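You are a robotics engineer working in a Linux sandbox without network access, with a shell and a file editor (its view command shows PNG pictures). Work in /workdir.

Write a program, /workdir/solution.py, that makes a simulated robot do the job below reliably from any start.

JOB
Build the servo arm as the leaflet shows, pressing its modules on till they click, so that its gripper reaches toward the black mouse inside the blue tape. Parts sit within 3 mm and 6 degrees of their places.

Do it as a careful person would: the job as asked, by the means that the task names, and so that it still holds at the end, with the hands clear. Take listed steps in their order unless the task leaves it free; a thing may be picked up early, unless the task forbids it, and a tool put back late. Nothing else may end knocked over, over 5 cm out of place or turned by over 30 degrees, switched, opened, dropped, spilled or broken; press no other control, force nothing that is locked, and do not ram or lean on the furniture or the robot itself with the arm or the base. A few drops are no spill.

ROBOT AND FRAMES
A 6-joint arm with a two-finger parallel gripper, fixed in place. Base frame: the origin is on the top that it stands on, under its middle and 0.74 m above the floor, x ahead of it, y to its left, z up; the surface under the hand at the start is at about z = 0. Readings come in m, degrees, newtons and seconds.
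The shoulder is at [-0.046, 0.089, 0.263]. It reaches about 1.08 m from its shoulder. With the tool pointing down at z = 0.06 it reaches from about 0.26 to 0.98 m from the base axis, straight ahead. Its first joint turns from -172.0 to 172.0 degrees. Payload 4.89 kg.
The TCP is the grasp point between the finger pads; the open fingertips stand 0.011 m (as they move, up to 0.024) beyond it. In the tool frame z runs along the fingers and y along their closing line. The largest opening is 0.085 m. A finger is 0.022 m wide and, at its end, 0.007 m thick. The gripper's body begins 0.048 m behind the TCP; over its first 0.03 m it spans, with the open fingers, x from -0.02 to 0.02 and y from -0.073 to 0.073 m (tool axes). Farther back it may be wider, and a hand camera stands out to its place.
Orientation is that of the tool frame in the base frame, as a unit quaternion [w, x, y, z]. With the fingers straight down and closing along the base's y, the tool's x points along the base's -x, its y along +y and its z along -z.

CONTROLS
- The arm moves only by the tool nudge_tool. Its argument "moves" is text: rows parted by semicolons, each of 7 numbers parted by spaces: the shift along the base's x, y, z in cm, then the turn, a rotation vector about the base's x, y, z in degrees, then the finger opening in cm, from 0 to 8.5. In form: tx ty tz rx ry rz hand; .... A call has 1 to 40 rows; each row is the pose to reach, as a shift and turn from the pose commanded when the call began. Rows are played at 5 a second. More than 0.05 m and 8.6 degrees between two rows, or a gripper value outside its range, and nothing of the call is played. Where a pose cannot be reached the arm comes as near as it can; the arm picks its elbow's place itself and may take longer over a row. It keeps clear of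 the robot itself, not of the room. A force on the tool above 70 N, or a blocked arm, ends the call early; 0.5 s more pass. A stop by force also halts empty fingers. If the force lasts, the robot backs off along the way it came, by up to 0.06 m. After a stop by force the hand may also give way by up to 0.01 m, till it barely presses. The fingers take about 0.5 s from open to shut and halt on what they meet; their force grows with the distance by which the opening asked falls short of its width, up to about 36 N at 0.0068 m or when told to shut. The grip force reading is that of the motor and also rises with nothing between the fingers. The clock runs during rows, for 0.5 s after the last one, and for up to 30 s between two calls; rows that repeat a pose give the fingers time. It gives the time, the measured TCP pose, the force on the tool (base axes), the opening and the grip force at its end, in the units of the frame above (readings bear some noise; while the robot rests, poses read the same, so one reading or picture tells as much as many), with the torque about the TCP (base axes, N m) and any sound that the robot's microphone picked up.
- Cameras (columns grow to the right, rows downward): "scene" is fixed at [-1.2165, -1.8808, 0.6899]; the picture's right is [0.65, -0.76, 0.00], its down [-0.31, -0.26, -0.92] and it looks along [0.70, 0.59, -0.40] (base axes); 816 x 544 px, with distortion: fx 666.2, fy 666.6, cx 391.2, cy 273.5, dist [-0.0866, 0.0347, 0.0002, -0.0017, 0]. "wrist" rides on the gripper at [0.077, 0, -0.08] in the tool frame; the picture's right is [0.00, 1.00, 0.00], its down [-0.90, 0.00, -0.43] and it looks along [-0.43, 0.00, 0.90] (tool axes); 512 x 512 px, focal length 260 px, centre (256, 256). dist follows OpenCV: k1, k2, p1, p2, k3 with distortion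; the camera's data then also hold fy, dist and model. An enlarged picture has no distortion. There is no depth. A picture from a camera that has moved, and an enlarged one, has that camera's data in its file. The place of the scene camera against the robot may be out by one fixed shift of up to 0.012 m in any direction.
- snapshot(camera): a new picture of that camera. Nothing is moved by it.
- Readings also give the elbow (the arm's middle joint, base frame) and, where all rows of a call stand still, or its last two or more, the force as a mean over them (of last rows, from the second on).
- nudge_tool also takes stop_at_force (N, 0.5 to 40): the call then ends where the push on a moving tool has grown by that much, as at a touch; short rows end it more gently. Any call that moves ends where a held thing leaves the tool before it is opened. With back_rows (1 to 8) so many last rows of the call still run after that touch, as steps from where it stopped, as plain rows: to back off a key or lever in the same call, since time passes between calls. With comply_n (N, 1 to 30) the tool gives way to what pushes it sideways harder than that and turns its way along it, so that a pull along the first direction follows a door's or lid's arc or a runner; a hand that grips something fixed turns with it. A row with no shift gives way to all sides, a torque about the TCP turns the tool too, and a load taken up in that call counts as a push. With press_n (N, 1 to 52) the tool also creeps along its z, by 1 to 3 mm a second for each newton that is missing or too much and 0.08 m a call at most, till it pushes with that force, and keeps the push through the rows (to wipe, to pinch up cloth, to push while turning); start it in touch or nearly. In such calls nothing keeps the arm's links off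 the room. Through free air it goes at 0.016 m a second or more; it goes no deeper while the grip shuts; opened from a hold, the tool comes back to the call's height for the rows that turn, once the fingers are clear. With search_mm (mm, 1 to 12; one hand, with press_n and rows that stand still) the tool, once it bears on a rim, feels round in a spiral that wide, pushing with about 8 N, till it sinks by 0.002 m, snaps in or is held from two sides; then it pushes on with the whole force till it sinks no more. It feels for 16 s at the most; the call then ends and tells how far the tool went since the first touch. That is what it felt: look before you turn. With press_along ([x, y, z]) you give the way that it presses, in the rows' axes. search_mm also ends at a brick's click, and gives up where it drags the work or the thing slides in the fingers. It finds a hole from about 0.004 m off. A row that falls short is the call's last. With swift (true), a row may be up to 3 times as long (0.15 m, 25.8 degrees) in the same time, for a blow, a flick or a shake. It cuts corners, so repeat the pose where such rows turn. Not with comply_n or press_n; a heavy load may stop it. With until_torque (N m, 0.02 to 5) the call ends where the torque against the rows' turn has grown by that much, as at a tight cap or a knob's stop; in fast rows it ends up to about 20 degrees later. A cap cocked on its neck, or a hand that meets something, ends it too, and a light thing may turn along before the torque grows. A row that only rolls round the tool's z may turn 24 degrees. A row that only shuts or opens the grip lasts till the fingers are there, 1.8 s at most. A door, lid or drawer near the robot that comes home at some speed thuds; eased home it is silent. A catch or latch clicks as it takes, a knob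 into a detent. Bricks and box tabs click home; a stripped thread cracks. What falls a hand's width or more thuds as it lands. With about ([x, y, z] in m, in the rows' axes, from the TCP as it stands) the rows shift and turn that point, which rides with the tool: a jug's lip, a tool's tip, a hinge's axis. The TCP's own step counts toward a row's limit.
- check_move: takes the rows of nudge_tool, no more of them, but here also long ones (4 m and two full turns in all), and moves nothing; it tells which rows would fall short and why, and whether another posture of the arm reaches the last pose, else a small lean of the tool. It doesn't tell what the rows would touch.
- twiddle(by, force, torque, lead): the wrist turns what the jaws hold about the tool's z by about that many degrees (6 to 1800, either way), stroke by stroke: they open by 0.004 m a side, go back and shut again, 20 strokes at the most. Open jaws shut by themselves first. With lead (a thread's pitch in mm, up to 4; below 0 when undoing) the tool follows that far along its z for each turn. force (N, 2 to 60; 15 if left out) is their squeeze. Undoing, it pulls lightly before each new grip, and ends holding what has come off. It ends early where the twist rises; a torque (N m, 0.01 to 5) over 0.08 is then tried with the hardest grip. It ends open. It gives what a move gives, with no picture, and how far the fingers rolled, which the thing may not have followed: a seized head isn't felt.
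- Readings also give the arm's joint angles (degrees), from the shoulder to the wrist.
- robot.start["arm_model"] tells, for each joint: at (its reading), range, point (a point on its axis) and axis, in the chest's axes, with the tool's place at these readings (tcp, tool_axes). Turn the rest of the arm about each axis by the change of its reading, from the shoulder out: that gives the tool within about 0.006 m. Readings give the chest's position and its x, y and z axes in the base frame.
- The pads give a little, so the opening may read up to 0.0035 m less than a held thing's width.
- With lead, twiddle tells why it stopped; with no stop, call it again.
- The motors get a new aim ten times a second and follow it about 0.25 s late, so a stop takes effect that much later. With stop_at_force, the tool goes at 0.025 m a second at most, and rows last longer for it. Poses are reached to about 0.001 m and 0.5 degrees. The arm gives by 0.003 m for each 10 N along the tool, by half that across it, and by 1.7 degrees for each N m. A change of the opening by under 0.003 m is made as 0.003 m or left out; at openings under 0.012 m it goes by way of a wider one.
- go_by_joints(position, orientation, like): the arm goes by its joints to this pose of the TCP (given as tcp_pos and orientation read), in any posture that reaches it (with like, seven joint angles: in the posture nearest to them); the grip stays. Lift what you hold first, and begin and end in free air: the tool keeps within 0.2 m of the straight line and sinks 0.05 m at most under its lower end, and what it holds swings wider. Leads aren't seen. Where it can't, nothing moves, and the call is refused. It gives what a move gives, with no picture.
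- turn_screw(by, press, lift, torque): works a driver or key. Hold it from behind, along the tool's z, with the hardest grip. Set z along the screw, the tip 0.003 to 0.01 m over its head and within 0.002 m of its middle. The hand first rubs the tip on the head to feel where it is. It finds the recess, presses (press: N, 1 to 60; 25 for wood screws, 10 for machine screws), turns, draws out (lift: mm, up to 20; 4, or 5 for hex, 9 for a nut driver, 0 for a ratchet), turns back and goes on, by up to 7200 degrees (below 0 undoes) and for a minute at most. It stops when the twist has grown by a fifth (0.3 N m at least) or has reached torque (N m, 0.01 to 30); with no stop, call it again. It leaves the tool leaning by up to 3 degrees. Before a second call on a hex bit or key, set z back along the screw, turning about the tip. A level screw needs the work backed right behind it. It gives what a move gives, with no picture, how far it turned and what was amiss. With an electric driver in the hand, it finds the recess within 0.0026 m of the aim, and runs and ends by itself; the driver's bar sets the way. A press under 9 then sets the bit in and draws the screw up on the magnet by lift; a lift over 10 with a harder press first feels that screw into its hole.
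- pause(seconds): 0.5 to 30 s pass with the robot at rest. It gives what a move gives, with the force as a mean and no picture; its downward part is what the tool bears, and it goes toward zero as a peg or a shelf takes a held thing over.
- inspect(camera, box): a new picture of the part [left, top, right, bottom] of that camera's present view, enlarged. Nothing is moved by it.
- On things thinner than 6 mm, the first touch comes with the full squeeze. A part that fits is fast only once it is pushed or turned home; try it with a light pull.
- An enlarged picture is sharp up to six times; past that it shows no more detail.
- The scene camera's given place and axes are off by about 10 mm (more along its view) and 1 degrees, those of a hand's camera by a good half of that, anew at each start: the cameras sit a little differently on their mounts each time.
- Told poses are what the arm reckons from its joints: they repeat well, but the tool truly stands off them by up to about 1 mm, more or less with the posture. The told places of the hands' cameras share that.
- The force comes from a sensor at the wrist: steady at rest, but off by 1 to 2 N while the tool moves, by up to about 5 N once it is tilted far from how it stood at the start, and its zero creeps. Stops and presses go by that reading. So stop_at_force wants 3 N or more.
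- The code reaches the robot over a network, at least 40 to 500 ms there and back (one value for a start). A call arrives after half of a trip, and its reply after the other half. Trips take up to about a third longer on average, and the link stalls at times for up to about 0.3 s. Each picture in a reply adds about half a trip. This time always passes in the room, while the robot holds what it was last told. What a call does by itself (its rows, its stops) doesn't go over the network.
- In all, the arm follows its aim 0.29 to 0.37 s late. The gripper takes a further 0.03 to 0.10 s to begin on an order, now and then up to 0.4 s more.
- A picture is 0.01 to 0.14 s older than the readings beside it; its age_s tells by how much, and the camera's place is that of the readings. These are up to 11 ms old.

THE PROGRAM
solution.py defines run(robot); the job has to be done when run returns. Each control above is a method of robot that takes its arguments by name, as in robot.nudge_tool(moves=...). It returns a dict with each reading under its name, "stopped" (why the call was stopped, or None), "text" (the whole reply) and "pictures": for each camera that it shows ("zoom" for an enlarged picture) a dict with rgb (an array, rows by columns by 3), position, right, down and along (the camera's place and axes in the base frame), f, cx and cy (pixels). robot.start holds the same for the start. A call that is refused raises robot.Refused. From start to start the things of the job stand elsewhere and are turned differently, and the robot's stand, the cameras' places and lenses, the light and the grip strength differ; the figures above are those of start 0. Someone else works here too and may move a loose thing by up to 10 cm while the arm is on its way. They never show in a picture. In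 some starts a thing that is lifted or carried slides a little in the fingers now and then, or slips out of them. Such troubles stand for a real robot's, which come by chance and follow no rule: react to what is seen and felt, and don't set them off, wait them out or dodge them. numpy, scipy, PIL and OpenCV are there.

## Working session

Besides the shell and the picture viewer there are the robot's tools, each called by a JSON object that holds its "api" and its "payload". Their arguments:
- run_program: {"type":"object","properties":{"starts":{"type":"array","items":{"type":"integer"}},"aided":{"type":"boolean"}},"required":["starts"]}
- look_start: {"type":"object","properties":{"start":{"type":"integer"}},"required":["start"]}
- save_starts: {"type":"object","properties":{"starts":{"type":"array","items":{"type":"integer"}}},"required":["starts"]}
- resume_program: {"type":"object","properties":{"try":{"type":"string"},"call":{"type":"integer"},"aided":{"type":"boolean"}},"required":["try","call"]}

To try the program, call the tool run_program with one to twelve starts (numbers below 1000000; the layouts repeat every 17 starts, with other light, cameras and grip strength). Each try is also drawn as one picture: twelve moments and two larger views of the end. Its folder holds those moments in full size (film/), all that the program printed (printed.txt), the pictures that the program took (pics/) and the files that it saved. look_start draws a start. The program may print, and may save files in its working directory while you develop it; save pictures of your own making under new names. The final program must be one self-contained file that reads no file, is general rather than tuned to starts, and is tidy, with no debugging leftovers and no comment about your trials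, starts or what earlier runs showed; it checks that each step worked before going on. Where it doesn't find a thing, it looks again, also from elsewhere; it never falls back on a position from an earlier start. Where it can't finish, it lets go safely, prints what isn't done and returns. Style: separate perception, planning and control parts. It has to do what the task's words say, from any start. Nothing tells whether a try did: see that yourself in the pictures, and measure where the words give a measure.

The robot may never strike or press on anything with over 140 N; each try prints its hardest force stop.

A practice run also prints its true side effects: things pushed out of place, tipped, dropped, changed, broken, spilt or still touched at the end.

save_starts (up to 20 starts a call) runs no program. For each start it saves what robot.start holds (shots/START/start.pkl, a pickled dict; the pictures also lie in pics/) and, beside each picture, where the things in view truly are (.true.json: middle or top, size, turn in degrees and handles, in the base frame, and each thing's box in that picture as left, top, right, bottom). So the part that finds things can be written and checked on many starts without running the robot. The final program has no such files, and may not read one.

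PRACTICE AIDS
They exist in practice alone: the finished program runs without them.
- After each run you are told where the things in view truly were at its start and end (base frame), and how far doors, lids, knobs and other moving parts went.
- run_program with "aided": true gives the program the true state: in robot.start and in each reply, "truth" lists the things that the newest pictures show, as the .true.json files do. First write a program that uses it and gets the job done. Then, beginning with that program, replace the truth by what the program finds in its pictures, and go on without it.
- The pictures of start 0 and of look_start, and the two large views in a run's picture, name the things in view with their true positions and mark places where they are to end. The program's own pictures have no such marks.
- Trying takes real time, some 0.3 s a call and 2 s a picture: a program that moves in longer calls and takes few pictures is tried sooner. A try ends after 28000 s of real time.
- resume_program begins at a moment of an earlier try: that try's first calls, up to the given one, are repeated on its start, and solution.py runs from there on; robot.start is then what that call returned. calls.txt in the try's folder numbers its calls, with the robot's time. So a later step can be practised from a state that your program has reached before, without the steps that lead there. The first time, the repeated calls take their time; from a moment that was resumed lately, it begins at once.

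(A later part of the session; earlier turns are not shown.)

View /workdir/pics/a.png

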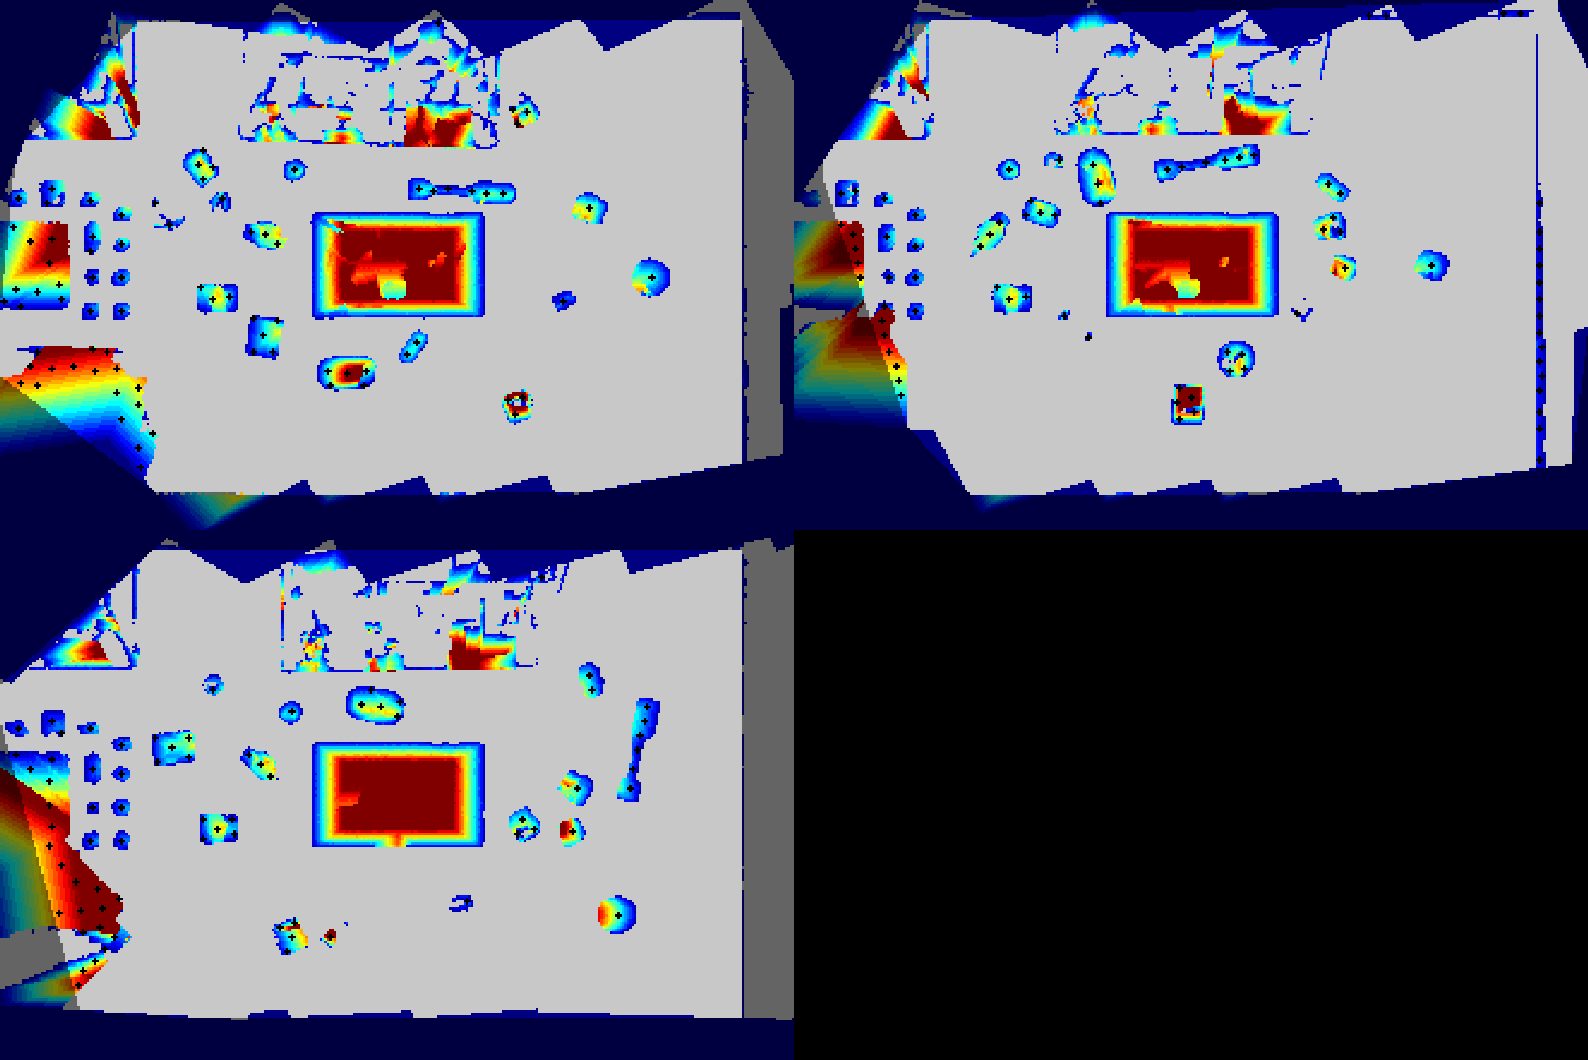

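```bash
cd /workdir && ls . src dev runs && wc -l src/*.py && cat src/10_geometry.py src/20_kit.py
```

```text
.:
dev
layouts.txt
pics
runs
shots
solution.py
src
start0

dev:
aided.py
base.py
collect.py
colours.py
fit0.py
lib.py
models0.py
mont.py
mouse.py
t1.py
t2.py
t2b.py
t3.py
t4.py
t5.py
t6.py

runs:
002_start1
003_start1
004_start1
005_start1
006_start4
007_start10
008_start10
009_start10
010_start15
011_start15
012_start15
013_start15
014_start15
015_start15
016_start0
016_start1
016_start2
016_start3
016_start4
016_start5
016_start6
016_start7
016_start8

src:
10_geometry.py
20_kit.py
30_edges.py
35_search.py
37_survey.py
40_planning.py
50_control.py
  199 src/10_geometry.py
  163 src/20_kit.py
  254 src/30_edges.py
  138 src/35_search.py
  160 src/37_survey.py
  292 src/40_planning.py
  126 src/50_control.py
 1332 total
"""Builds the servo arm kit on its base board, in the order of its leaflet.

Lengths are in mm and angles in degrees; poses are 4 x 4 matrices in the robot's base frame.
The file has five parts: geometry, the kit's description, perception, planning and control.
"""
import functools
import itertools
from dataclasses import dataclass, field

import cv2
import numpy as np
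from scipy import fft, ndimage
from scipy.spatial import ConvexHull
from scipy.spatial.transform import Rotation


# ======================================================================================
# Geometry
# ======================================================================================

def first(pair):
    return pair[0]


def turn(vector):
    """Rotation matrix of a rotation vector."""
    return cv2.Rodrigues(np.radians(np.asarray(vector, float)))[0]


def turn_of(matrix):
    """Rotation vector of a rotation matrix, or of a pose."""
    return Rotation.from_matrix(matrix[:3, :3]).as_rotvec(degrees=True)


def pose(place=(0, 0, 0), rotation=None, yaw=0.0):
    result = np.eye(4)
    result[:3, :3] = turn((0, 0, yaw)) if rotation is None else rotation
    result[:3, 3] = place
    return result


def small_pose(six):
    """Pose from a shift and a rotation vector."""
    return pose(six[:3], turn(six[3:]))


def inverse(frame):
    return pose(-frame[:3, :3].T @ frame[:3, 3], frame[:3, :3].T)


def apply(frame, points):
    return np.asarray(points, float) @ frame[:3, :3].T + frame[:3, 3]


def shifted(frame, shift):
    return pose(frame[:3, 3] + shift, frame[:3, :3])


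def yaw_of(frame):
    return np.degrees(np.arctan2(frame[1, 0], frame[0, 0]))


def heading(angle):
    return np.array([np.cos(np.radians(angle)), np.sin(np.radians(angle)), 0.0])


def wrap(angle, period=360.0):
    return (angle + period / 2) % period - period / 2


def unit(vector):
    vector = np.asarray(vector, float)
    return vector / (np.linalg.norm(vector, axis=-1, keepdims=True) + 1e-12)


def difference(first, second):
    """Distance and angle between two poses."""
    step = inverse(first) @ second
    return np.linalg.norm(step[:3, 3]), np.linalg.norm(turn_of(step))


class Solid:
    """A convex piece of one material: the hull of some points."""

    def __init__(self, material, points):
        points = np.asarray(points, float)
        hull = ConvexHull(points)
        _, first, face = np.unique(np.round(hull.equations, 5) + 0.0, axis=0,
                                   return_index=True, return_inverse=True)
        self.material = material
        self.points = points[hull.vertices]
        self.planes = hull.equations[first]
        self.low, self.high = points.min(0), points.max(0)
        ends, sides = [], []
        for index, (corners, neighbours) in enumerate(zip(hull.simplices, hull.neighbors)):
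            for k, other in enumerate(neighbours):
                if other > index and face[other] != face[index]:
                    ends.append(points[np.delete(corners, k)])
                    sides.append((face[index], face[other]))
        self.edges, self.sides = np.array(ends), np.array(sides)

    def depth(self, origin, rays):
        """How far each ray goes till it meets the solid; infinite where it misses."""
        slope = rays @ self.planes[:, :3].T
        slope[np.abs(slope) < 1e-9] = 1e-9
        reach = -(self.planes[:, :3] @ origin + self.planes[:, 3]) / slope
        enter = np.where(slope < 0, reach, -np.inf).max(1)
        leave = np.where(slope > 0, reach, np.inf).min(1)
        return np.where((enter < leave) & (enter > 0), enter, np.inf)

    def gap(self, points):
        """Distance of points from the solid, never too large; below zero inside it."""
        outside = np.maximum(self.low - points, points - self.high)
        to_box = np.linalg.norm(np.maximum(outside, 0), axis=1) + np.minimum(outside.max(1), 0)
        return np.maximum(to_box, (points @ self.planes[:, :3].T + self.planes[:, 3]).max(1))


def span(extent):
    """A pair of bounds; a single number is a width about zero."""
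    return (-extent / 2, extent / 2) if np.isscalar(extent) else extent


def box(material, x, y, z, bevel=0.0):
    """A block, with all its edges cut back by the bevel."""
    bounds = np.array([span(x), span(y), span(z)], float)
    points = []
    for axis in range(3 if bevel else 1):
        cut = bounds + np.where(np.arange(3) == axis, 0, bevel)[:, None] * [1, -1]
        points += itertools.product(*cut)
    return Solid(material, points)


def peg(x, y, wide, long, foot, height=9.0):
    """A white peg with a chamfered top."""
    rings = ((0, foot), (0, foot + height - 1.2), (1.2, foot + height))
    return Solid('white', [(x + i * (wide / 2 - cut), y + j * (long / 2 - cut), z)
                           for cut, z in rings for i in (-1, 1) for j in (-1, 1)])


def round_solid(material, centre, profile, axis=2, sides=32):
    """A turned piece; the profile lists (radius, place along the axis)."""
    angles = np.arange(sides) * 2 * np.pi / sides
    order = {0: [2, 0, 1], 1: [0, 2, 1], 2: [0, 1, 2]}[axis]
    points = [(centre[0] + radius * np.cos(a), centre[1] + radius * np.sin(a), along)
              for radius, along in profile for a in angles]
    return Solid(material, np.array(points)[:, order])


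def cylinder(material, centre, radius, along, axis=2, sides=32):
    return round_solid(material, centre, [(radius, end) for end in span(along)], axis, sides)


class Shape:
    """A rigid thing made of solids."""

    def __init__(self, *solids):
        self.solids = solids
        self.points = np.concatenate([solid.points for solid in solids])
        self.low, self.high = self.points.min(0), self.points.max(0)
        self.middle = (self.low + self.high) / 2
        self.radius = np.linalg.norm(self.points - self.middle, axis=1).max()
        self.corners = self.points[ConvexHull(self.points).vertices]
        self.bounds = np.array([(solid.low, solid.high) for solid in solids])

    def back_to_front(self, eye):
        """The solids' numbers, in an order in which none hides a later one from an eye."""
        low, high = self.bounds[:, None, 0], self.bounds[:, None, 1]
        apart = high <= self.bounds[:, 0] + 0.05
        hides = (apart & (eye < high)).any(2) | (apart.transpose(1, 0, 2) & (eye > low)).any(2)
        hides = hides & ~hides.T
        left, order = list(range(len(self.solids))), []
        while left:
            order.append(left.pop(int(hides[np.ix_(left, left)].sum(1).argmin())))
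        return order

    def cast(self, origin, rays):
        """Depth and number of the first solid on each ray; the number is -1 on a miss."""
        depths = np.array([solid.depth(origin, rays) for solid in self.solids])
        nearest = depths.min(0)
        return nearest, np.where(np.isfinite(nearest), depths.argmin(0), -1)

    def gap(self, points):
        return np.min([solid.gap(points) for solid in self.solids], axis=0)


@functools.cache
def surface(shape):
    """Points spread over a shape's surface."""
    spacing = float(np.clip(shape.radius / 16, 3.5, 14))
    clouds = []
    for solid in shape.solids:
        for first, second in solid.edges:
            clouds.append(np.linspace(first, second, 2 + int(np.linalg.norm(second - first) / spacing)))
        lines = [np.linspace(a, b, 2 + int((b - a) / spacing)) for a, b in zip(solid.low, solid.high)]
        grid = np.stack(np.meshgrid(*lines), -1).reshape(-1, 3)
        gaps = solid.gap(grid)
        clouds.append(grid[(gaps < 0.01) & (gaps > -0.9 * spacing)])
    cloud = np.concatenate(clouds)
    return cloud[np.unique(np.round(cloud / (spacing / 2)), axis=0, return_index=True)[1]]


# ======================================================================================
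# The kit, the things round it and the robot's hand
# ======================================================================================

@dataclass(frozen=True)
class Pinch:
    """A place where a part can be held, in the part's own frame."""
    closing: tuple          # the line along which the fingers close
    point: tuple            # midway between the two faces that they meet
    width: float
    depth: float            # how far the fingertips reach past the point
    seats: bool = True      # whether the part may be pressed home in this hold


@dataclass(frozen=True)
class Part:
    """A loose part. Its frame lies in its underside, with the axes of the board when built in."""
    shape: Shape
    seat: tuple             # where its frame goes, in the board's frame
    mate: tuple             # the middle of its socket or plug, in its own frame
    travel: float           # how far it slides on from the first touch till it is home
    period: float           # the least turn after which it looks and fits the same
    pinches: tuple
    clicks: bool = True
    keyed_unseen: bool = False


X, Y, Z = (1, 0, 0), (0, 1, 0), (0, 0, 1)
DECK = 13.7                 # the board's top over the table
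COLUMN = (75.0, 35.0)       # the axis of the arm on the board


def all_round(height, width, depth):
    return tuple(Pinch(tuple(heading(a)), (0, 0, height), width, depth) for a in range(0, 180, 15))


def joint_servo(body, label):
    return Shape(box('black', 30, 32, (0, 12.5)), box(body, (-9, 29.8), 33.6, (12.5, 32.3), 0.6),
                 box(label, (12.3, 28.2), 26, (32.3, 32.4)), box('metal', 22, 41.5, (35, 38)),
                 box('metal', 16, (18.3, 20.7), (14, 35)), box('metal', 16, (-20.7, -18.3), (14, 35)),
                 peg(0, 0, 12, 18, 38, 10))


def gripper_jaw(side):
    bend = [(x, side * (y + t), z) for x in (-8, 8) for t in (0, 2.5) for y, z in ((14, 66), (25, 36))]
    return (box('metal', 16, sorted((14 * side, 16.5 * side)), (66, 96)), Solid('metal', bend),
            box('metal', 16, sorted((25 * side, 27.5 * side)), (16, 36)),
            box('tan', 17.5, sorted((23.5 * side, 28.5 * side)), (0, 16)))


def mouse_shape():
    stations = [(-46, 6, 8), (-44, 13, 11), (-39, 19.5, 16), (-31, 23.3, 21.5), (-21, 24.7, 26.5),
                (-6, 24.3, 30.7), (7, 25.3, 32), (19, 26, 31), (30, 23.8, 27.3), (38, 19, 21.5),
                (44, 11.5, 13), (46, 5, 8)]
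    angles = np.radians([0, 25, 50, 72])
    rings = [[(x, side * half * np.cos(a), z) for side in (-1, 1) for a, z in
              [(0, 0)] + [(a, high * (0.4 + 0.61 * np.sin(a))) for a in angles]]
             for x, half, high in stations]
    return Shape(Solid('gloss', np.concatenate(rings[:6])), Solid('gloss', np.concatenate(rings[5:])),
                 cylinder('wheel', (-28, 20.5), 7, 6, axis=1, sides=12))


JOINT_PINCHES = (Pinch(Y, (0, 0, 31), 41.5, 5), Pinch(Y, (21, 0, 23), 33.6, 7, False),
                 Pinch(X, (0, 0, 43), 12, 4, False), Pinch(X, (0, 0, 6), 30, 4, False),
                 Pinch(Z, (0, 0, 24), 48, 6, False))

PARTS = {
    'battery': Part(
        Shape(box('blue', 49.5, 33.5, (0, 25.5), 1.2)), (-5, -48, DECK + 2), (0, 0, 0), 10, 180,
        (Pinch(Y, (0, 0, 19), 34, 6), Pinch(X, (0, 0, 19), 50, 6), Pinch(Z, (0, 0, 13), 26, 6, False))),
    'mouse': Part(
        mouse_shape(), (-85, 35, DECK), (0, 0, 0), 0, 360, (Pinch(Y, (4, 0, 12), 51, 8),), clicks=False),
    'stop button': Part(
        Shape(cylinder('yellow', (0, 0), 14.9, (0, 14.5)), cylinder('black', (0, 0), 8, (14.5, 19), sides=12),
              round_solid('red', (0, 0), [(13, 19), (13, 23.2), (9, 25.2), (3, 26.3)])),
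        (-85, -48, DECK + 2.5), (0, 0, 0), 10, 15, all_round(9, 30, 6)[:1], keyed_unseen=True),
    'controller': Part(
        Shape(box('black', 60, 46, (0, 12)), box('green', 59.4, 45.4, (12, 13)),
              box('blue', (15, 27), (2, 19), (13, 23)), box('black', (-8, 4), 12, (13, 14.7)),
              cylinder('black', (20, -12), 4, (13, 23), sides=12), box('metal', (-30, -21), (-16, -8), (13, 17)),
              *[box('black', (x - 3.7, x + 3.7), (13, 20.5), (13, 16.5)) for x in (-22, -12, -2, 8)]),
        (78, -48, DECK + 2.5), (0, 0, 0), 10, 360,
        (Pinch(Y, (0, 0, 8), 46, 5.5), Pinch(X, (0, 0, 8), 60, 5.5), Pinch(Z, (-4, 0, 7.5), 15, 4, False))),
    'base servo': Part(
        Shape(box('black', 39.6, 19.6, (0, 36), 0.6), box('black', (-26.6, -19.8), 18, (24.5, 27)),
              box('black', (19.8, 26.6), 18, (24.5, 27)), cylinder('black', (10, 0), 7.5, (36, 38), sides=16),
              peg(10, 0, 8, 8, 38, 9.5), box('red', (-16, -2), 14.6, (36, 36.1)),
              box('red', 26, (-9.9, -9.8), (27.5, 35))),
        (COLUMN[0] - 10, COLUMN[1], DECK), (0, 0, 0), 23.5, 360,
        (Pinch(Y, (0, 0, 31), 20, 4.5), Pinch(X, (0, 0, 32), 40, 3), Pinch(Z, (-8, 0, 18), 36, 6, False))),
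    'turntable': Part(
        Shape(cylinder('black', (0, 0), 28, (0, 13)), peg(0, 0, 12, 18, 13, 10)),
        (*COLUMN, DECK + 38), (0, 0, 0), 9.5, 180,
        all_round(7, 56, 5) + (Pinch(X, (0, 0, 18), 12, 4, False), Pinch(Y, (0, 0, 18), 18, 4, False),
                               Pinch(Z, (0, 0, 11.5), 23, 4, False))),
    'shoulder servo': Part(joint_servo('black', 'red'), (*COLUMN, DECK + 51), (0, 0, 0), 10, 360, JOINT_PINCHES),
    'upper arm link': Part(
        Shape(box('black', 26, 32, (0, 13)), box('black', 24, (13, 16), (13, 60)),
              box('black', 24, (-16, -13), (13, 60)), box('black', 26, 32, (60, 68)), peg(0, 0, 12, 18, 68, 10),
              cylinder('metal', (0, 37), 2.5, 26, axis=1, sides=12)),
        (*COLUMN, DECK + 89), (0, 0, 0), 10, 180,
        (Pinch(Y, (0, 0, 52), 32, 9), Pinch(X, (0, 0, 62), 26, 10))),
    'elbow servo': Part(joint_servo('blue', 'black'), (*COLUMN, DECK + 157), (0, 0, 0), 10, 360, JOINT_PINCHES),
    'forearm': Part(
        Shape(box('black', (-83, -59.2), 27.8, (0, 15)), peg(-71, 0, 12, 18, 15, 10),
              cylinder('metal', (0, 7.5), 6, (-59.2, 25.2), axis=0, sides=16),
              box('black', (25.2, 83), 27.8, (0, 15)), peg(69, 0, 12, 12, 15, 10)),
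        (COLUMN[0] - 39, COLUMN[1], DECK + 195), (39, 0, 0), 10, 360,
        (Pinch(Y, (39, 0, 8), 28, 5.5), Pinch(Y, (8, 0, 7.5), 12, 5, False), Pinch(Y, (70, 0, 8), 28, 5.5, False),
         Pinch(Y, (-71, 0, 8), 28, 5.5, False), Pinch(Z, (39, 0, 7.5), 15, 6, False))),
    'counterweight': Part(
        Shape(box('steel', 28, 28, (0, 15.6))), (COLUMN[0] + 30, COLUMN[1], DECK + 210), (0, 0, 0), 10, 90,
        (Pinch(Y, (0, 0, 9), 28, 6.5), Pinch(Z, (0, 0, 8), 16, 6, False))),
    'wrist servo': Part(
        Shape(box('black', (13, 37), 27.8, (43, 56)), box('black', (-11, 13), 27.8, (48, 56)),
              peg(3, 0, 8, 8, 56, 9.5), box('black', 19.8, 33.8, (4.5, 47), 0.6),
              box('metal', (-37, 9), 23.6, (0, 4)), peg(-25, 0, 12, 18, 4, 10)),
        (-60, COLUMN[1], DECK + 167), (25, 0, 43), 10, 360,
        (Pinch(Y, (25, 0, 50), 28, 5), Pinch(Y, (0, 0, 36), 34, 8, False), Pinch(X, (0, 0, 28), 20, 8, False))),
    'gripper': Part(
        Shape(box('black', 22, 28, (85, 98)), box('blue', 12.3, 23, (98, 119), 0.6), *gripper_jaw(1), *gripper_jaw(-1)),
        (-85, COLUMN[1], DECK + 86), (0, 0, 85), 10, 180,
        (Pinch(Y, (0, 0, 111), 23, 7.5), Pinch(Y, (0, 0, 91), 33, 6, False), Pinch(X, (0, 0, 92), 22, 6, False))),
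    'camera': Part(
        Shape(box('white', (-6, 12), 24, (0, 25.7)), cylinder('black', (0, 17.3), 6.7, (-12, -6), axis=0, sides=16)),
        (-60, COLUMN[1], DECK + 223), (3, 0, 0), 9.5, 360,
        (Pinch(Y, (3, 0, 14), 24, 8), Pinch(Z, (3, 0, 13), 26, 6, False), Pinch(X, (0, 0, 17), 24, 6, False))),
}

BOARD = Shape(
    box('wood', 280, 170, (DECK - 12, DECK), 0.5), cylinder('black', COLUMN, 42, (DECK, DECK + 23.3)),
    *[box('tape', x, y, (DECK, DECK + 0.1)) for x, y in (((-138, -32), (-4, 4)), ((-138, -32), (66, 74)),
                                                         ((-138, -130), (4, 66)), ((-40, -32), (4, 66)))],
    box('black', (-98.9, -71.1), (-61.9, -34.1), (DECK, DECK + 2.5)), peg(-85, -48, 12.2, 12.2, DECK + 2.5, 10.3),
    box('black', (64.1, 91.9), (-61.9, -34.1), (DECK, DECK + 2.5)), peg(78, -48, 12.2, 18.2, DECK + 2.5, 10.3),
    box('black', (-33.5, 23.5), (-68.5, -27.5), (DECK, DECK + 11.8)))

STAND = Shape(box('wood', 60, 40, (0, 8.5)), box('wood', 18, 24.5, (8.5, 87)), cylinder('wood', (0, 0), 5, (87, 93), sides=12))

LEAFLET = Shape(Solid('paper', [(x, y, z) for x in (-210, 210) for y, z in ((-96, 0), (96, 0), (45, 265))]))

DOWNWARD = np.diag([-1.0, 1.0, -1.0])
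TOLD_MOUNT = pose((77, 0, -80), turn((0, -25.5, 0)) @ turn((0, 0, 90)))
FULL_OPENING = 85.0
FULL_GRIP = 0.0


def tip_reach(opening):
    """How far the fingertips stand beyond the TCP."""
    return float(np.interp(opening, [0, 12, 25, 40, 55, 70, 85.3], [24.0, 24.5, 24.0, 22.5, 19.9, 16.4, 10.9]))


def hand_boxes(opening):
    """The hand as boxes (low corner, high corner) in the tool's frame; the two pads come first."""
    half, tip = opening / 2, tip_reach(opening)
    finger = [(11, half, half + 7.5, tip - 38, tip), (8, half + 7.5, half + 14, tip - 45, tip - 5),
              (20, half + 1, half + 32, tip - 60, tip - 38)]
    boxes = [((-x, min(s * y0, s * y1), z0), (x, max(s * y0, s * y1), z1)) for x, y0, y1, z0, z1 in finger for s in (-1, 1)]
    links = max(68, half + 32)
    boxes += [((-20, -links, -95), (20, links, tip - 60)), ((-57, -40, -160), (40, 40, -70)), ((35, -22, -135), (108, 22, -68))]
    return np.array(boxes, float)
```

```bash
cd /workdir && cat src/30_edges.py src/35_search.py
```

```text
# ======================================================================================
# Perception
# ======================================================================================

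# How the materials look, as red, green and blue over those of the table.
COLOURS = {
    'table': (1, 1, 1), 'black': (0.26, 0.26, 0.26), 'gloss': (0.2, 0.2, 0.2), 'wheel': (0.36, 0.36, 0.37),
    'white': (1.35, 1.32, 1.26), 'metal': (1, 1, 1), 'steel': (0.68, 0.68, 0.68), 'blue': (0.45, 0.58, 1.05),
    'red': (1.1, 0.36, 0.32), 'yellow': (0.7, 0.54, 0.22), 'green': (0.42, 0.66, 0.52), 'wood': (1.25, 1.0, 0.65),
    'tape': (0.4, 0.7, 1.1), 'tan': (0.62, 0.57, 0.45), 'paper': (1.2, 1.15, 1.1),
}
SHINY = ('metal', 'steel')
CREASED = ('white', 'steel')


class Lens:
    """What is learnt of the wrist camera: where it truly sits on the tool, and how it shows the table."""

    def __init__(self):
        self.mount = TOLD_MOUNT.copy()
        self.table = np.full(3, 128.0)
        self.floor = 0.0


class View:
    """One picture of the wrist camera, with the tool's pose and opening at that moment."""

    def __init__(self, picture, tool, opening, lens):
        self.rgb = picture['rgb']
        self.focal = picture['f']
        self.centre = np.array([picture['cx'], picture['cy']]) - 0.5
        self.size = np.array(self.rgb.shape[1::-1])
        self.tool, self.opening, self.lens = tool, opening, lens

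    @property
    def frame(self):
        return self.tool @ self.lens.mount

    def smooth(self):
        return cv2.GaussianBlur(self.rgb.astype(np.float32), (0, 0), 0.8)

    def free_of_hand(self):
        """One where the hand does not hide the picture."""
        coarse = np.stack(np.meshgrid(*(np.arange(4.0, side, 8) for side in self.size)), -1)
        free = np.isinf(self.behind_hand(coarse.reshape(-1, 2), grow=3.0)).reshape(coarse.shape[:2])
        return cv2.resize(cv2.erode(free.astype(np.float32), np.ones((3, 3))), tuple(self.size))

    def pixels(self, points):
        seen = apply(inverse(self.frame), points)
        return seen[..., :2] / np.maximum(seen[..., 2:], 1.0) * self.focal + self.centre

    def rays(self, pixels):
        """Rays through pixels, scaled to advance by one along the camera's axis."""
        return np.c_[(pixels - self.centre) / self.focal, np.ones(len(pixels))] @ self.frame[:3, :3].T

    def holds(self, pixels, margin=0):
        return ((pixels > margin) & (pixels < self.size - 1 - margin)).all(-1)

    def sample(self, image, pixels):
        grid = pixels.astype(np.float32)
        return cv2.remap(image, grid[..., 0], grid[..., 1], cv2.INTER_LINEAR, borderMode=cv2.BORDER_REPLICATE)

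    def behind_hand(self, pixels, grow=1.0):
        """How far along each pixel's ray the hand begins; infinite where it is not in the way."""
        rays = self.rays(pixels) @ self.tool[:3, :3]
        rays[np.abs(rays) < 1e-9] = 1e-9
        boxes = hand_boxes(self.opening)[:7] + np.array([-grow, grow])[:, None]
        reach = (boxes[:, :, None] - self.lens.mount[:3, 3]) / rays
        enter, leave = reach.min(1).max(2), reach.max(1).min(2)
        return np.where((enter < leave) & (enter > 0), enter, np.inf).min(0)


@dataclass
class Outline:
    """Points on the edges that a shape should show in a view."""
    points: np.ndarray      # in the base frame
    pixels: np.ndarray
    normals: np.ndarray     # across the edge, in the picture
    change: np.ndarray      # the way the colour changes along the normal; zero if unknown
    scale: float            # pixels per mm
    length: float           # mm of edge per point


def outline(view, shape, place, others=(), spacing=5.0):
    """The visible edges between unlike materials. Others are (shape, pose) that may stand in the way."""
    eye = apply(inverse(place), view.frame[:3, 3])
    scale = view.focal / np.linalg.norm(eye - shape.middle)
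    ends, owner, crease = [], [], []
    for number, solid in enumerate(shape.solids):
        facing = (solid.planes[:, :3] @ eye + solid.planes[:, 3] > 0)[solid.sides]
        square = (solid.planes[solid.sides[:, 0], :3] * solid.planes[solid.sides[:, 1], :3]).sum(1) < 0.1
        inner = facing.all(1) & square & (solid.material in CREASED)
        used = inner | (facing[:, 0] != facing[:, 1])
        ends.append(solid.edges[used])
        owner.append(np.full(used.sum(), number))
        crease.append(inner[used])
    ends, owner, crease = np.concatenate(ends), np.concatenate(owner), np.concatenate(crease)
    drawn = view.pixels(apply(place, ends))
    counts = np.minimum(np.linalg.norm(drawn[:, 1] - drawn[:, 0], axis=1) / spacing + 0.7, 200).astype(int)
    edge = np.repeat(np.arange(len(ends)), counts)
    share = (np.arange(len(edge)) - (np.cumsum(counts) - counts)[edge] + 0.5) / counts[edge]
    points = apply(place, ends[edge, 0] + share[:, None] * (ends[edge, 1] - ends[edge, 0]))
    pixels = view.pixels(points)
    inside = view.holds(pixels, 5)
    edge, points, pixels = edge[inside], points[inside], pixels[inside]
    normals = unit(drawn[edge, 1] - drawn[edge, 0])[:, ::-1] * [-1, 1]

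    rays = view.rays(np.concatenate([pixels, pixels - 1.2 * normals, pixels + 1.2 * normals]))
    depth, hit = (a.reshape(3, -1) for a in shape.cast(eye, rays @ place[:3, :3]))
    distance = apply(inverse(view.frame), points)[:, 2]
    names = np.array([solid.material for solid in shape.solids] + ['table'])
    before, after = names[hit[1]], names[hit[2]]
    visible = (depth[0] > distance - 0.4) & ((hit[1] == owner[edge]) | (hit[2] == owner[edge]))
    hand = view.behind_hand(pixels)
    visible &= (hand > distance) & (np.isinf(hand) | (hit[1:] >= 0).all(0))
    for other, there in others:
        start = apply(inverse(there), view.frame[:3, 3])
        far, which = (a.reshape(3, -1) for a in other.cast(start, rays @ there[:3, :3]))
        visible &= far[0] > distance - 1.0
        behind = np.array([solid.material for solid in other.solids] + ['table'])[which]
        before = np.where(far[1] < depth[1], behind[1], before)
        after = np.where(far[2] < depth[2], behind[2], after)
        depth = np.minimum(depth, far)
    change = np.array([np.subtract(COLOURS[b], COLOURS[a]) for a, b in zip(before, after)]).reshape(-1, 3)
    dark = np.isin([before, after], ('black', 'gloss'))
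    known = (np.linalg.norm(change, axis=1) > 0.5) & (dark.any(0) | ~np.isin([before, after], SHINY).any(0))
    keep = visible & (((before != after) & ~dark.all(0)) | crease[edge])
    return Outline(points[keep], pixels[keep], normals[keep], (unit(change) * known[:, None])[keep],
                   scale, spacing / scale)


def find_edges(view, lines, reach):
    """For each point of an outline: how many pixels off the picture's edge lies, and its contrast."""
    reach = max(3, int(reach * lines.scale))
    steps = np.arange(-reach - 2.0, reach + 3.0)
    across = lines.pixels[:, None] + steps[None, :, None] * lines.normals[:, None]
    along = (lines.normals[:, ::-1] * [1, -1])[:, None]
    profile = np.mean([view.sample(view.smooth, across + side * along) for side in (-1.5, 0, 1.5)], axis=0)
    slope = (profile[:, 2:] - profile[:, :-2]) / 2
    slope = np.where(lines.change.any(1)[:, None], (slope * lines.change[:, None]).sum(2), np.linalg.norm(slope, axis=2))
    left, mid, right = slope[:, :-2], slope[:, 1:-1], slope[:, 2:]
    steps = steps[2:-2]
    merit = np.where((mid >= left) & (mid > right), np.sqrt(np.maximum(mid, 0)), 0) * np.exp(-0.7 * (steps / reach) ** 2)
    best = (np.arange(len(merit)), merit.argmax(1))
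    fine = 0.5 * (left - right)[best] / np.minimum((left - 2 * mid + right)[best], -1e-6)
    return steps[best[1]] + np.clip(fine, -1, 1), np.where(merit[best] > 0, mid[best], 0)


def edge_equations(view, lines, reach):
    """Misses in mm, their weights, and the way each point has to move to shrink its miss."""
    if not len(lines.points):
        return np.zeros(0), np.zeros(0), np.zeros((0, 3))
    offset, contrast = find_edges(view, lines, reach)
    seen = apply(inverse(view.frame), lines.points)
    way = np.c_[lines.normals, -(lines.normals * seen[:, :2]).sum(1) / seen[:, 2]]
    weight = np.clip((contrast - 1.5) / 6, 0, 1) * lines.length / 10 / 0.15 ** 2
    return offset * seen[:, 2] / view.focal, weight, way @ view.frame[:3, :3].T


def motion_columns(points, way, about):
    """How the misses answer to a shift along, and a turn about, the axes of a frame."""
    return np.c_[way @ about[:3, :3], np.radians(np.cross(points - about[:3, 3], way) @ about[:3, :3])]


def robust_step(matrix, miss, weight, sigmas, so_far, reach):
    """Least squares step that pays little heed to outliers and keeps near the first guess."""
    prior = np.asarray(sigmas, float) ** -2
    step = np.zeros(len(prior))
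    for tolerance in np.geomspace(reach, max(reach / 4, 0.25), 6):
        trust = weight / (1 + ((miss - matrix @ step) / tolerance) ** 2) ** 2
        step = np.linalg.solve(matrix.T @ (matrix * trust[:, None]) + np.diag(prior),
                               matrix.T @ (trust * miss) - prior * so_far)
    return step


@dataclass
class Sighting:
    """A fitted pose, and for each view the share of the outline that the picture bears out."""
    place: np.ndarray
    support: np.ndarray


ON_TABLE = (20, 20, 0.25, 0.05, 0.05, 20)
POSE_NOISE = 0.25


def fit_pose(shape, place, views, sigmas=ON_TABLE, reaches=(4, 2.5, 1.5, 1, 0.8), others=(), axes=None):
    """Moves a shape till its edges meet those in the views.

    The sigmas say how freely it may shift along and turn about the given axes (else the base's).
    """
    sigmas = np.r_[sigmas, np.full(3 * len(views), POSE_NOISE if len(views) > 1 else 1e-3)]
    total = np.zeros(len(sigmas))
    for reach in reaches:
        about = pose(apply(place, shape.middle), np.eye(3) if axes is None else axes)
        rows, misses, weights = [], [], []
        for k, view in enumerate(views):
            own = slice(6 + 3 * k, 9 + 3 * k)
            lines = outline(view, shape, shifted(place, total[own]), others)
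            miss, weight, way = edge_equations(view, lines, reach)
            block = np.zeros((len(miss), len(sigmas)))
            block[:, :6], block[:, own] = motion_columns(lines.points, way, about), way
            rows.append(block), misses.append(miss), weights.append(weight)
        step = robust_step(np.concatenate(rows), np.concatenate(misses), np.concatenate(weights), sigmas, total, reach)
        total += step
        place = about @ small_pose(step[:6]) @ inverse(about) @ place
    return Sighting(place, np.array([support(view, shape, shifted(place, total[6 + 3 * k:9 + 3 * k]), others)
                                     for k, view in enumerate(views)]))


def support(view, shape, place, others=()):
    """The share of a shape's outline that a view bears out; not a number if little of it shows."""
    lines = outline(view, shape, place, others)
    if len(lines.points) < 12:
        return np.nan
    offset, contrast = find_edges(view, lines, 1.5)
    return float(np.mean((np.abs(offset) < max(0.6 * lines.scale, 0.9)) & (contrast > 2.0)))


def calibrate(lens, views, board):
    """Finds the camera's place on the tool and the board's pose from views of the board."""
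    sigmas = np.r_[30, 30, 3, 0.1, 0.1, 10, 10, 10, 10, 1, 1, 1, np.full(3 * len(views), POSE_NOISE)]
    total = np.zeros(len(sigmas))
    for reach in (7, 5, 4, 3, 2, 1.5, 1, 1):
        rows, misses, weights = [], [], []
        for k, view in enumerate(views):
            own = slice(12 + 3 * k, 15 + 3 * k)
            lines = outline(view, BOARD, shifted(board, total[own]), spacing=7)
            miss, weight, way = edge_equations(view, lines, reach)
            block = np.zeros((len(miss), len(sigmas)))
            block[:, :6] = motion_columns(lines.points, way, board)
            block[:, 6:12], block[:, own] = -motion_columns(lines.points, way, view.frame), way
            rows.append(block), misses.append(miss), weights.append(weight * 0.2)
        step = robust_step(np.concatenate(rows), np.concatenate(misses), np.concatenate(weights), sigmas, total, reach)
        total += step
        board = board @ small_pose(step[:6])
        lens.mount = lens.mount @ small_pose(step[6:12])
    return Sighting(board, np.array([support(view, BOARD, shifted(board, total[12 + 3 * k:15 + 3 * k]))
                                     for k, view in enumerate(views)]))


def guess_mount(lens, views, boards):
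    """Roughly places the camera so that the board's poses, found view by view, come to agree."""
    middles = np.array([board[:3, 3] for board in boards])
    rows = [np.c_[view.frame[:3, :3], -np.eye(3)] for view in views]
    matrix = np.r_[np.concatenate(rows), np.diag([0.05, 0.05, 0.05, 0, 0, 1])]
    wanted = np.r_[-middles.ravel(), np.zeros(6)]
    answer = np.linalg.lstsq(matrix, wanted, rcond=None)[0]
    lens.mount = lens.mount @ pose(answer[:3])
    return pose(answer[3:], yaw=yaw_of(np.sum(boards, axis=0)))


FAINT_EDGE, CLEAR_EDGE = 0.018, 0.07


def ramp(values, zero, one):
    return np.clip((values - zero) / (one - zero), 0, 1)


def table_colour(views):
    """The commonest grey in some views."""
    colours = np.concatenate([view.smooth[::4, ::4].reshape(-1, 3) for view in views])
    light = colours.mean(1)
    grey = (np.ptp(colours, axis=1) < 0.25 * light) & (light > 0.45 * np.percentile(light, 90))
    return np.median(colours[grey], axis=0)


@dataclass
class Grid:
    """Square cells on a plane: the frame of its first cell, the cells' size, and their numbers in x and y."""
    frame: np.ndarray
    cell: float
    size: tuple

    @classmethod
    def about(cls, frame, half, cell):
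        counts = np.ceil(np.broadcast_to(half, 2) / cell).astype(int)
        return cls(frame @ pose((*(-counts * cell), 0)), cell, tuple(2 * counts + 1))

    def points(self, columns, rows):
        return apply(self.frame, np.stack([columns * self.cell, rows * self.cell, np.zeros(np.shape(rows))], -1))

    def all_points(self):
        return self.points(*np.meshgrid(*map(np.arange, self.size)))

    def cells(self, points, eye=None):
        """Where points fall on the grid: straight down, or along the rays from an eye."""
        local = apply(inverse(self.frame), points)
        if eye is not None:
            eye = apply(inverse(self.frame), eye)
            local = eye + (local - eye) * eye[2] / np.maximum(eye[2] - local[..., 2:], 5.0)
        return local[..., :2] / self.cell

    def raised(self, height):
        return Grid(self.frame @ pose((0, 0, height)), self.cell, self.size)

    def gather(self, view, image):
        """A view's image laid on the grid."""
        camera = np.array([[view.focal, 0, view.centre[0]], [0, view.focal, view.centre[1]], [0, 0, 1]])
        matrix = camera @ (inverse(view.frame) @ self.frame)[:3, [0, 1, 3]] * [self.cell, self.cell, 1]
        laid = cv2.warpPerspective(image, matrix, self.size, flags=cv2.INTER_LINEAR | cv2.WARP_INVERSE_MAP)
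        laid[matrix[2, 0] * np.arange(self.size[0]) + matrix[2, 1] * np.arange(self.size[1])[:, None] + matrix[2, 2] < 20] = 0
        return laid


def tints(ratios):
    """Darkness and two axes of hue, from colours over the table's; all are zero on the table."""
    red, green, blue = cv2.split(ratios)
    light = np.maximum(np.maximum(red, green), blue)
    warm, verdant = (red - blue) / (light + 0.15), (1.15 * green - 0.58 * (red + blue)) / (light + 0.15)
    strength = cv2.magnitude(warm, verdant)
    gain = ramp(strength, 0.1, 0.35) / (strength + 1e-6)
    return [ramp(light, 0.56, 0.34), warm * gain, verdant * gain]


def edge_channels(ratios):
    """The edges' strength times the cosine and sine of twice their direction."""
    roots = np.sqrt(ratios)
    along_x, along_y = (cv2.Sobel(roots, cv2.CV_32F, *way, scale=0.125) for way in ((1, 0), (0, 1)))
    xx, yy, xy = (cv2.transform(a * b, np.full((1, 3), 1 / 3))
                  for a, b in ((along_x, along_x), (along_y, along_y), (along_x, along_y)))
    gain = 1.3 * ramp(np.sqrt(xx + yy), FAINT_EDGE, CLEAR_EDGE) / (xx + yy + 1e-9)
    return [cv2.GaussianBlur(channel * gain, (0, 0), 0.9) for channel in (xx - yy, 2 * xy)]


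def features(ratios):
    return np.array(tints(ratios) + edge_channels(ratios))


def features_on(grid, view):
    """A view's features on a grid, and where they hold."""
    blur = 0.4 * grid.cell * view.focal / np.linalg.norm(view.frame[:3, 3] - grid.points(*np.divide(grid.size, 2)))
    ratios = grid.gather(view, cv2.GaussianBlur(view.smooth, (0, 0), max(blur, 0.3)) / view.lens.table.astype(np.float32))
    valid = cv2.erode((grid.gather(view, view.free_of_hand) > 0.9).astype(np.float32), np.ones((5, 5)))
    return features(ratios) * valid, valid


def templates(shape, places, grid, eye):
    """The features that a shape should show in each place, and the cells' weights: the shape and a rim round it."""
    width, height = grid.size
    canvas = np.zeros((len(places), 2 * height, 2 * width, 4), np.uint8)
    canvas[..., :3] = 128
    cuts = np.cumsum([len(solid.points) for solid in shape.solids])
    paints = [(*np.multiply(COLOURS[solid.material], 128), 40 if solid.material == 'metal' else 128) for solid in shape.solids]
    for sheet, place in zip(canvas, places):
        outlines = np.split((grid.cells(apply(place, shape.points), eye) * 32 + 8).astype(np.int32), cuts)
        for number in shape.back_to_front(apply(inverse(place), eye)):
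            cv2.fillConvexPoly(sheet, cv2.convexHull(outlines[number]), paints[number], shift=4)
    strip = cv2.resize(canvas.reshape(-1, 2 * width, 4), None, fx=0.5, fy=0.5, interpolation=cv2.INTER_AREA)
    strip = strip.astype(np.float32) / 128
    cover = strip[..., 3]
    weight = np.where((cover > 0.3) & (cover < 0.33), cover, cv2.dilate(np.sign(cover), np.ones((5, 5))))
    wanted = features(cv2.GaussianBlur(strip[..., :3], (0, 0), 0.5))
    return wanted.reshape(5, -1, height, width), weight.reshape(-1, height, width)


def match(views, shape, attitudes, spot, reach, cell=2.0):
    """Tries a shape in each attitude all round a spot: the best (likeness, pose) for each attitude."""
    plane = pose(np.add(spot, (0, 0, 10)))
    places = [shifted(attitude, spot) for attitude in attitudes]
    corners = np.concatenate([apply(place, shape.corners) for place in places])
    steps = int(reach / cell)
    shared, total = np.zeros((2, len(places), 2 * steps + 1, 2 * steps + 1), np.float32)
    for view in views:
        eye = view.frame[:3, 3]
        extent = Grid(plane, cell, (1, 1)).cells(corners, eye)
        low, high = np.floor(extent.min(0)) - 4, np.ceil(extent.max(0)) + 5
        small = Grid(plane @ pose((*low * cell, 0)), cell, tuple((high - low).astype(int)))
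        large = Grid(small.frame @ pose((-steps * cell, -steps * cell, 0)), cell,
                     tuple(fft.next_fast_len(int(side) + 2 * steps, real=True) for side in small.size))
        seen, valid = features_on(large, view)
        wanted, weight = templates(shape, places, small, eye)
        image = fft.rfft2(np.concatenate([seen, [(seen ** 2).sum(0), 0.3 + 0.7 * valid]]))
        pattern = fft.rfft2(np.concatenate([wanted * weight, [weight, (wanted ** 2).sum(0) * weight]]), valid.shape)
        products = image[:, None] * pattern.conj()
        sums = fft.irfft2(np.array([products[:5].sum(0), products[5:].sum(0)]), valid.shape)
        shared += sums[0, :, :2 * steps + 1, :2 * steps + 1]
        total += sums[1, :, :2 * steps + 1, :2 * steps + 1]
    found = []
    for scores, place in zip(2 * shared / (total + 1e-3), places):
        row, column = np.unravel_index(scores.argmax(), scores.shape)
        found.append((float(scores[row, column]), shifted(place, ((column - steps) * cell, (row - steps) * cell, 0))))
    return found


def upright(shape, period=360.0, step=15.0):
    """A shape's standing poses, with its middle over the origin."""
    return [pose(yaw=yaw) @ pose((*-shape.middle[:2], 0)) for yaw in np.arange(0, period, step)]
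```

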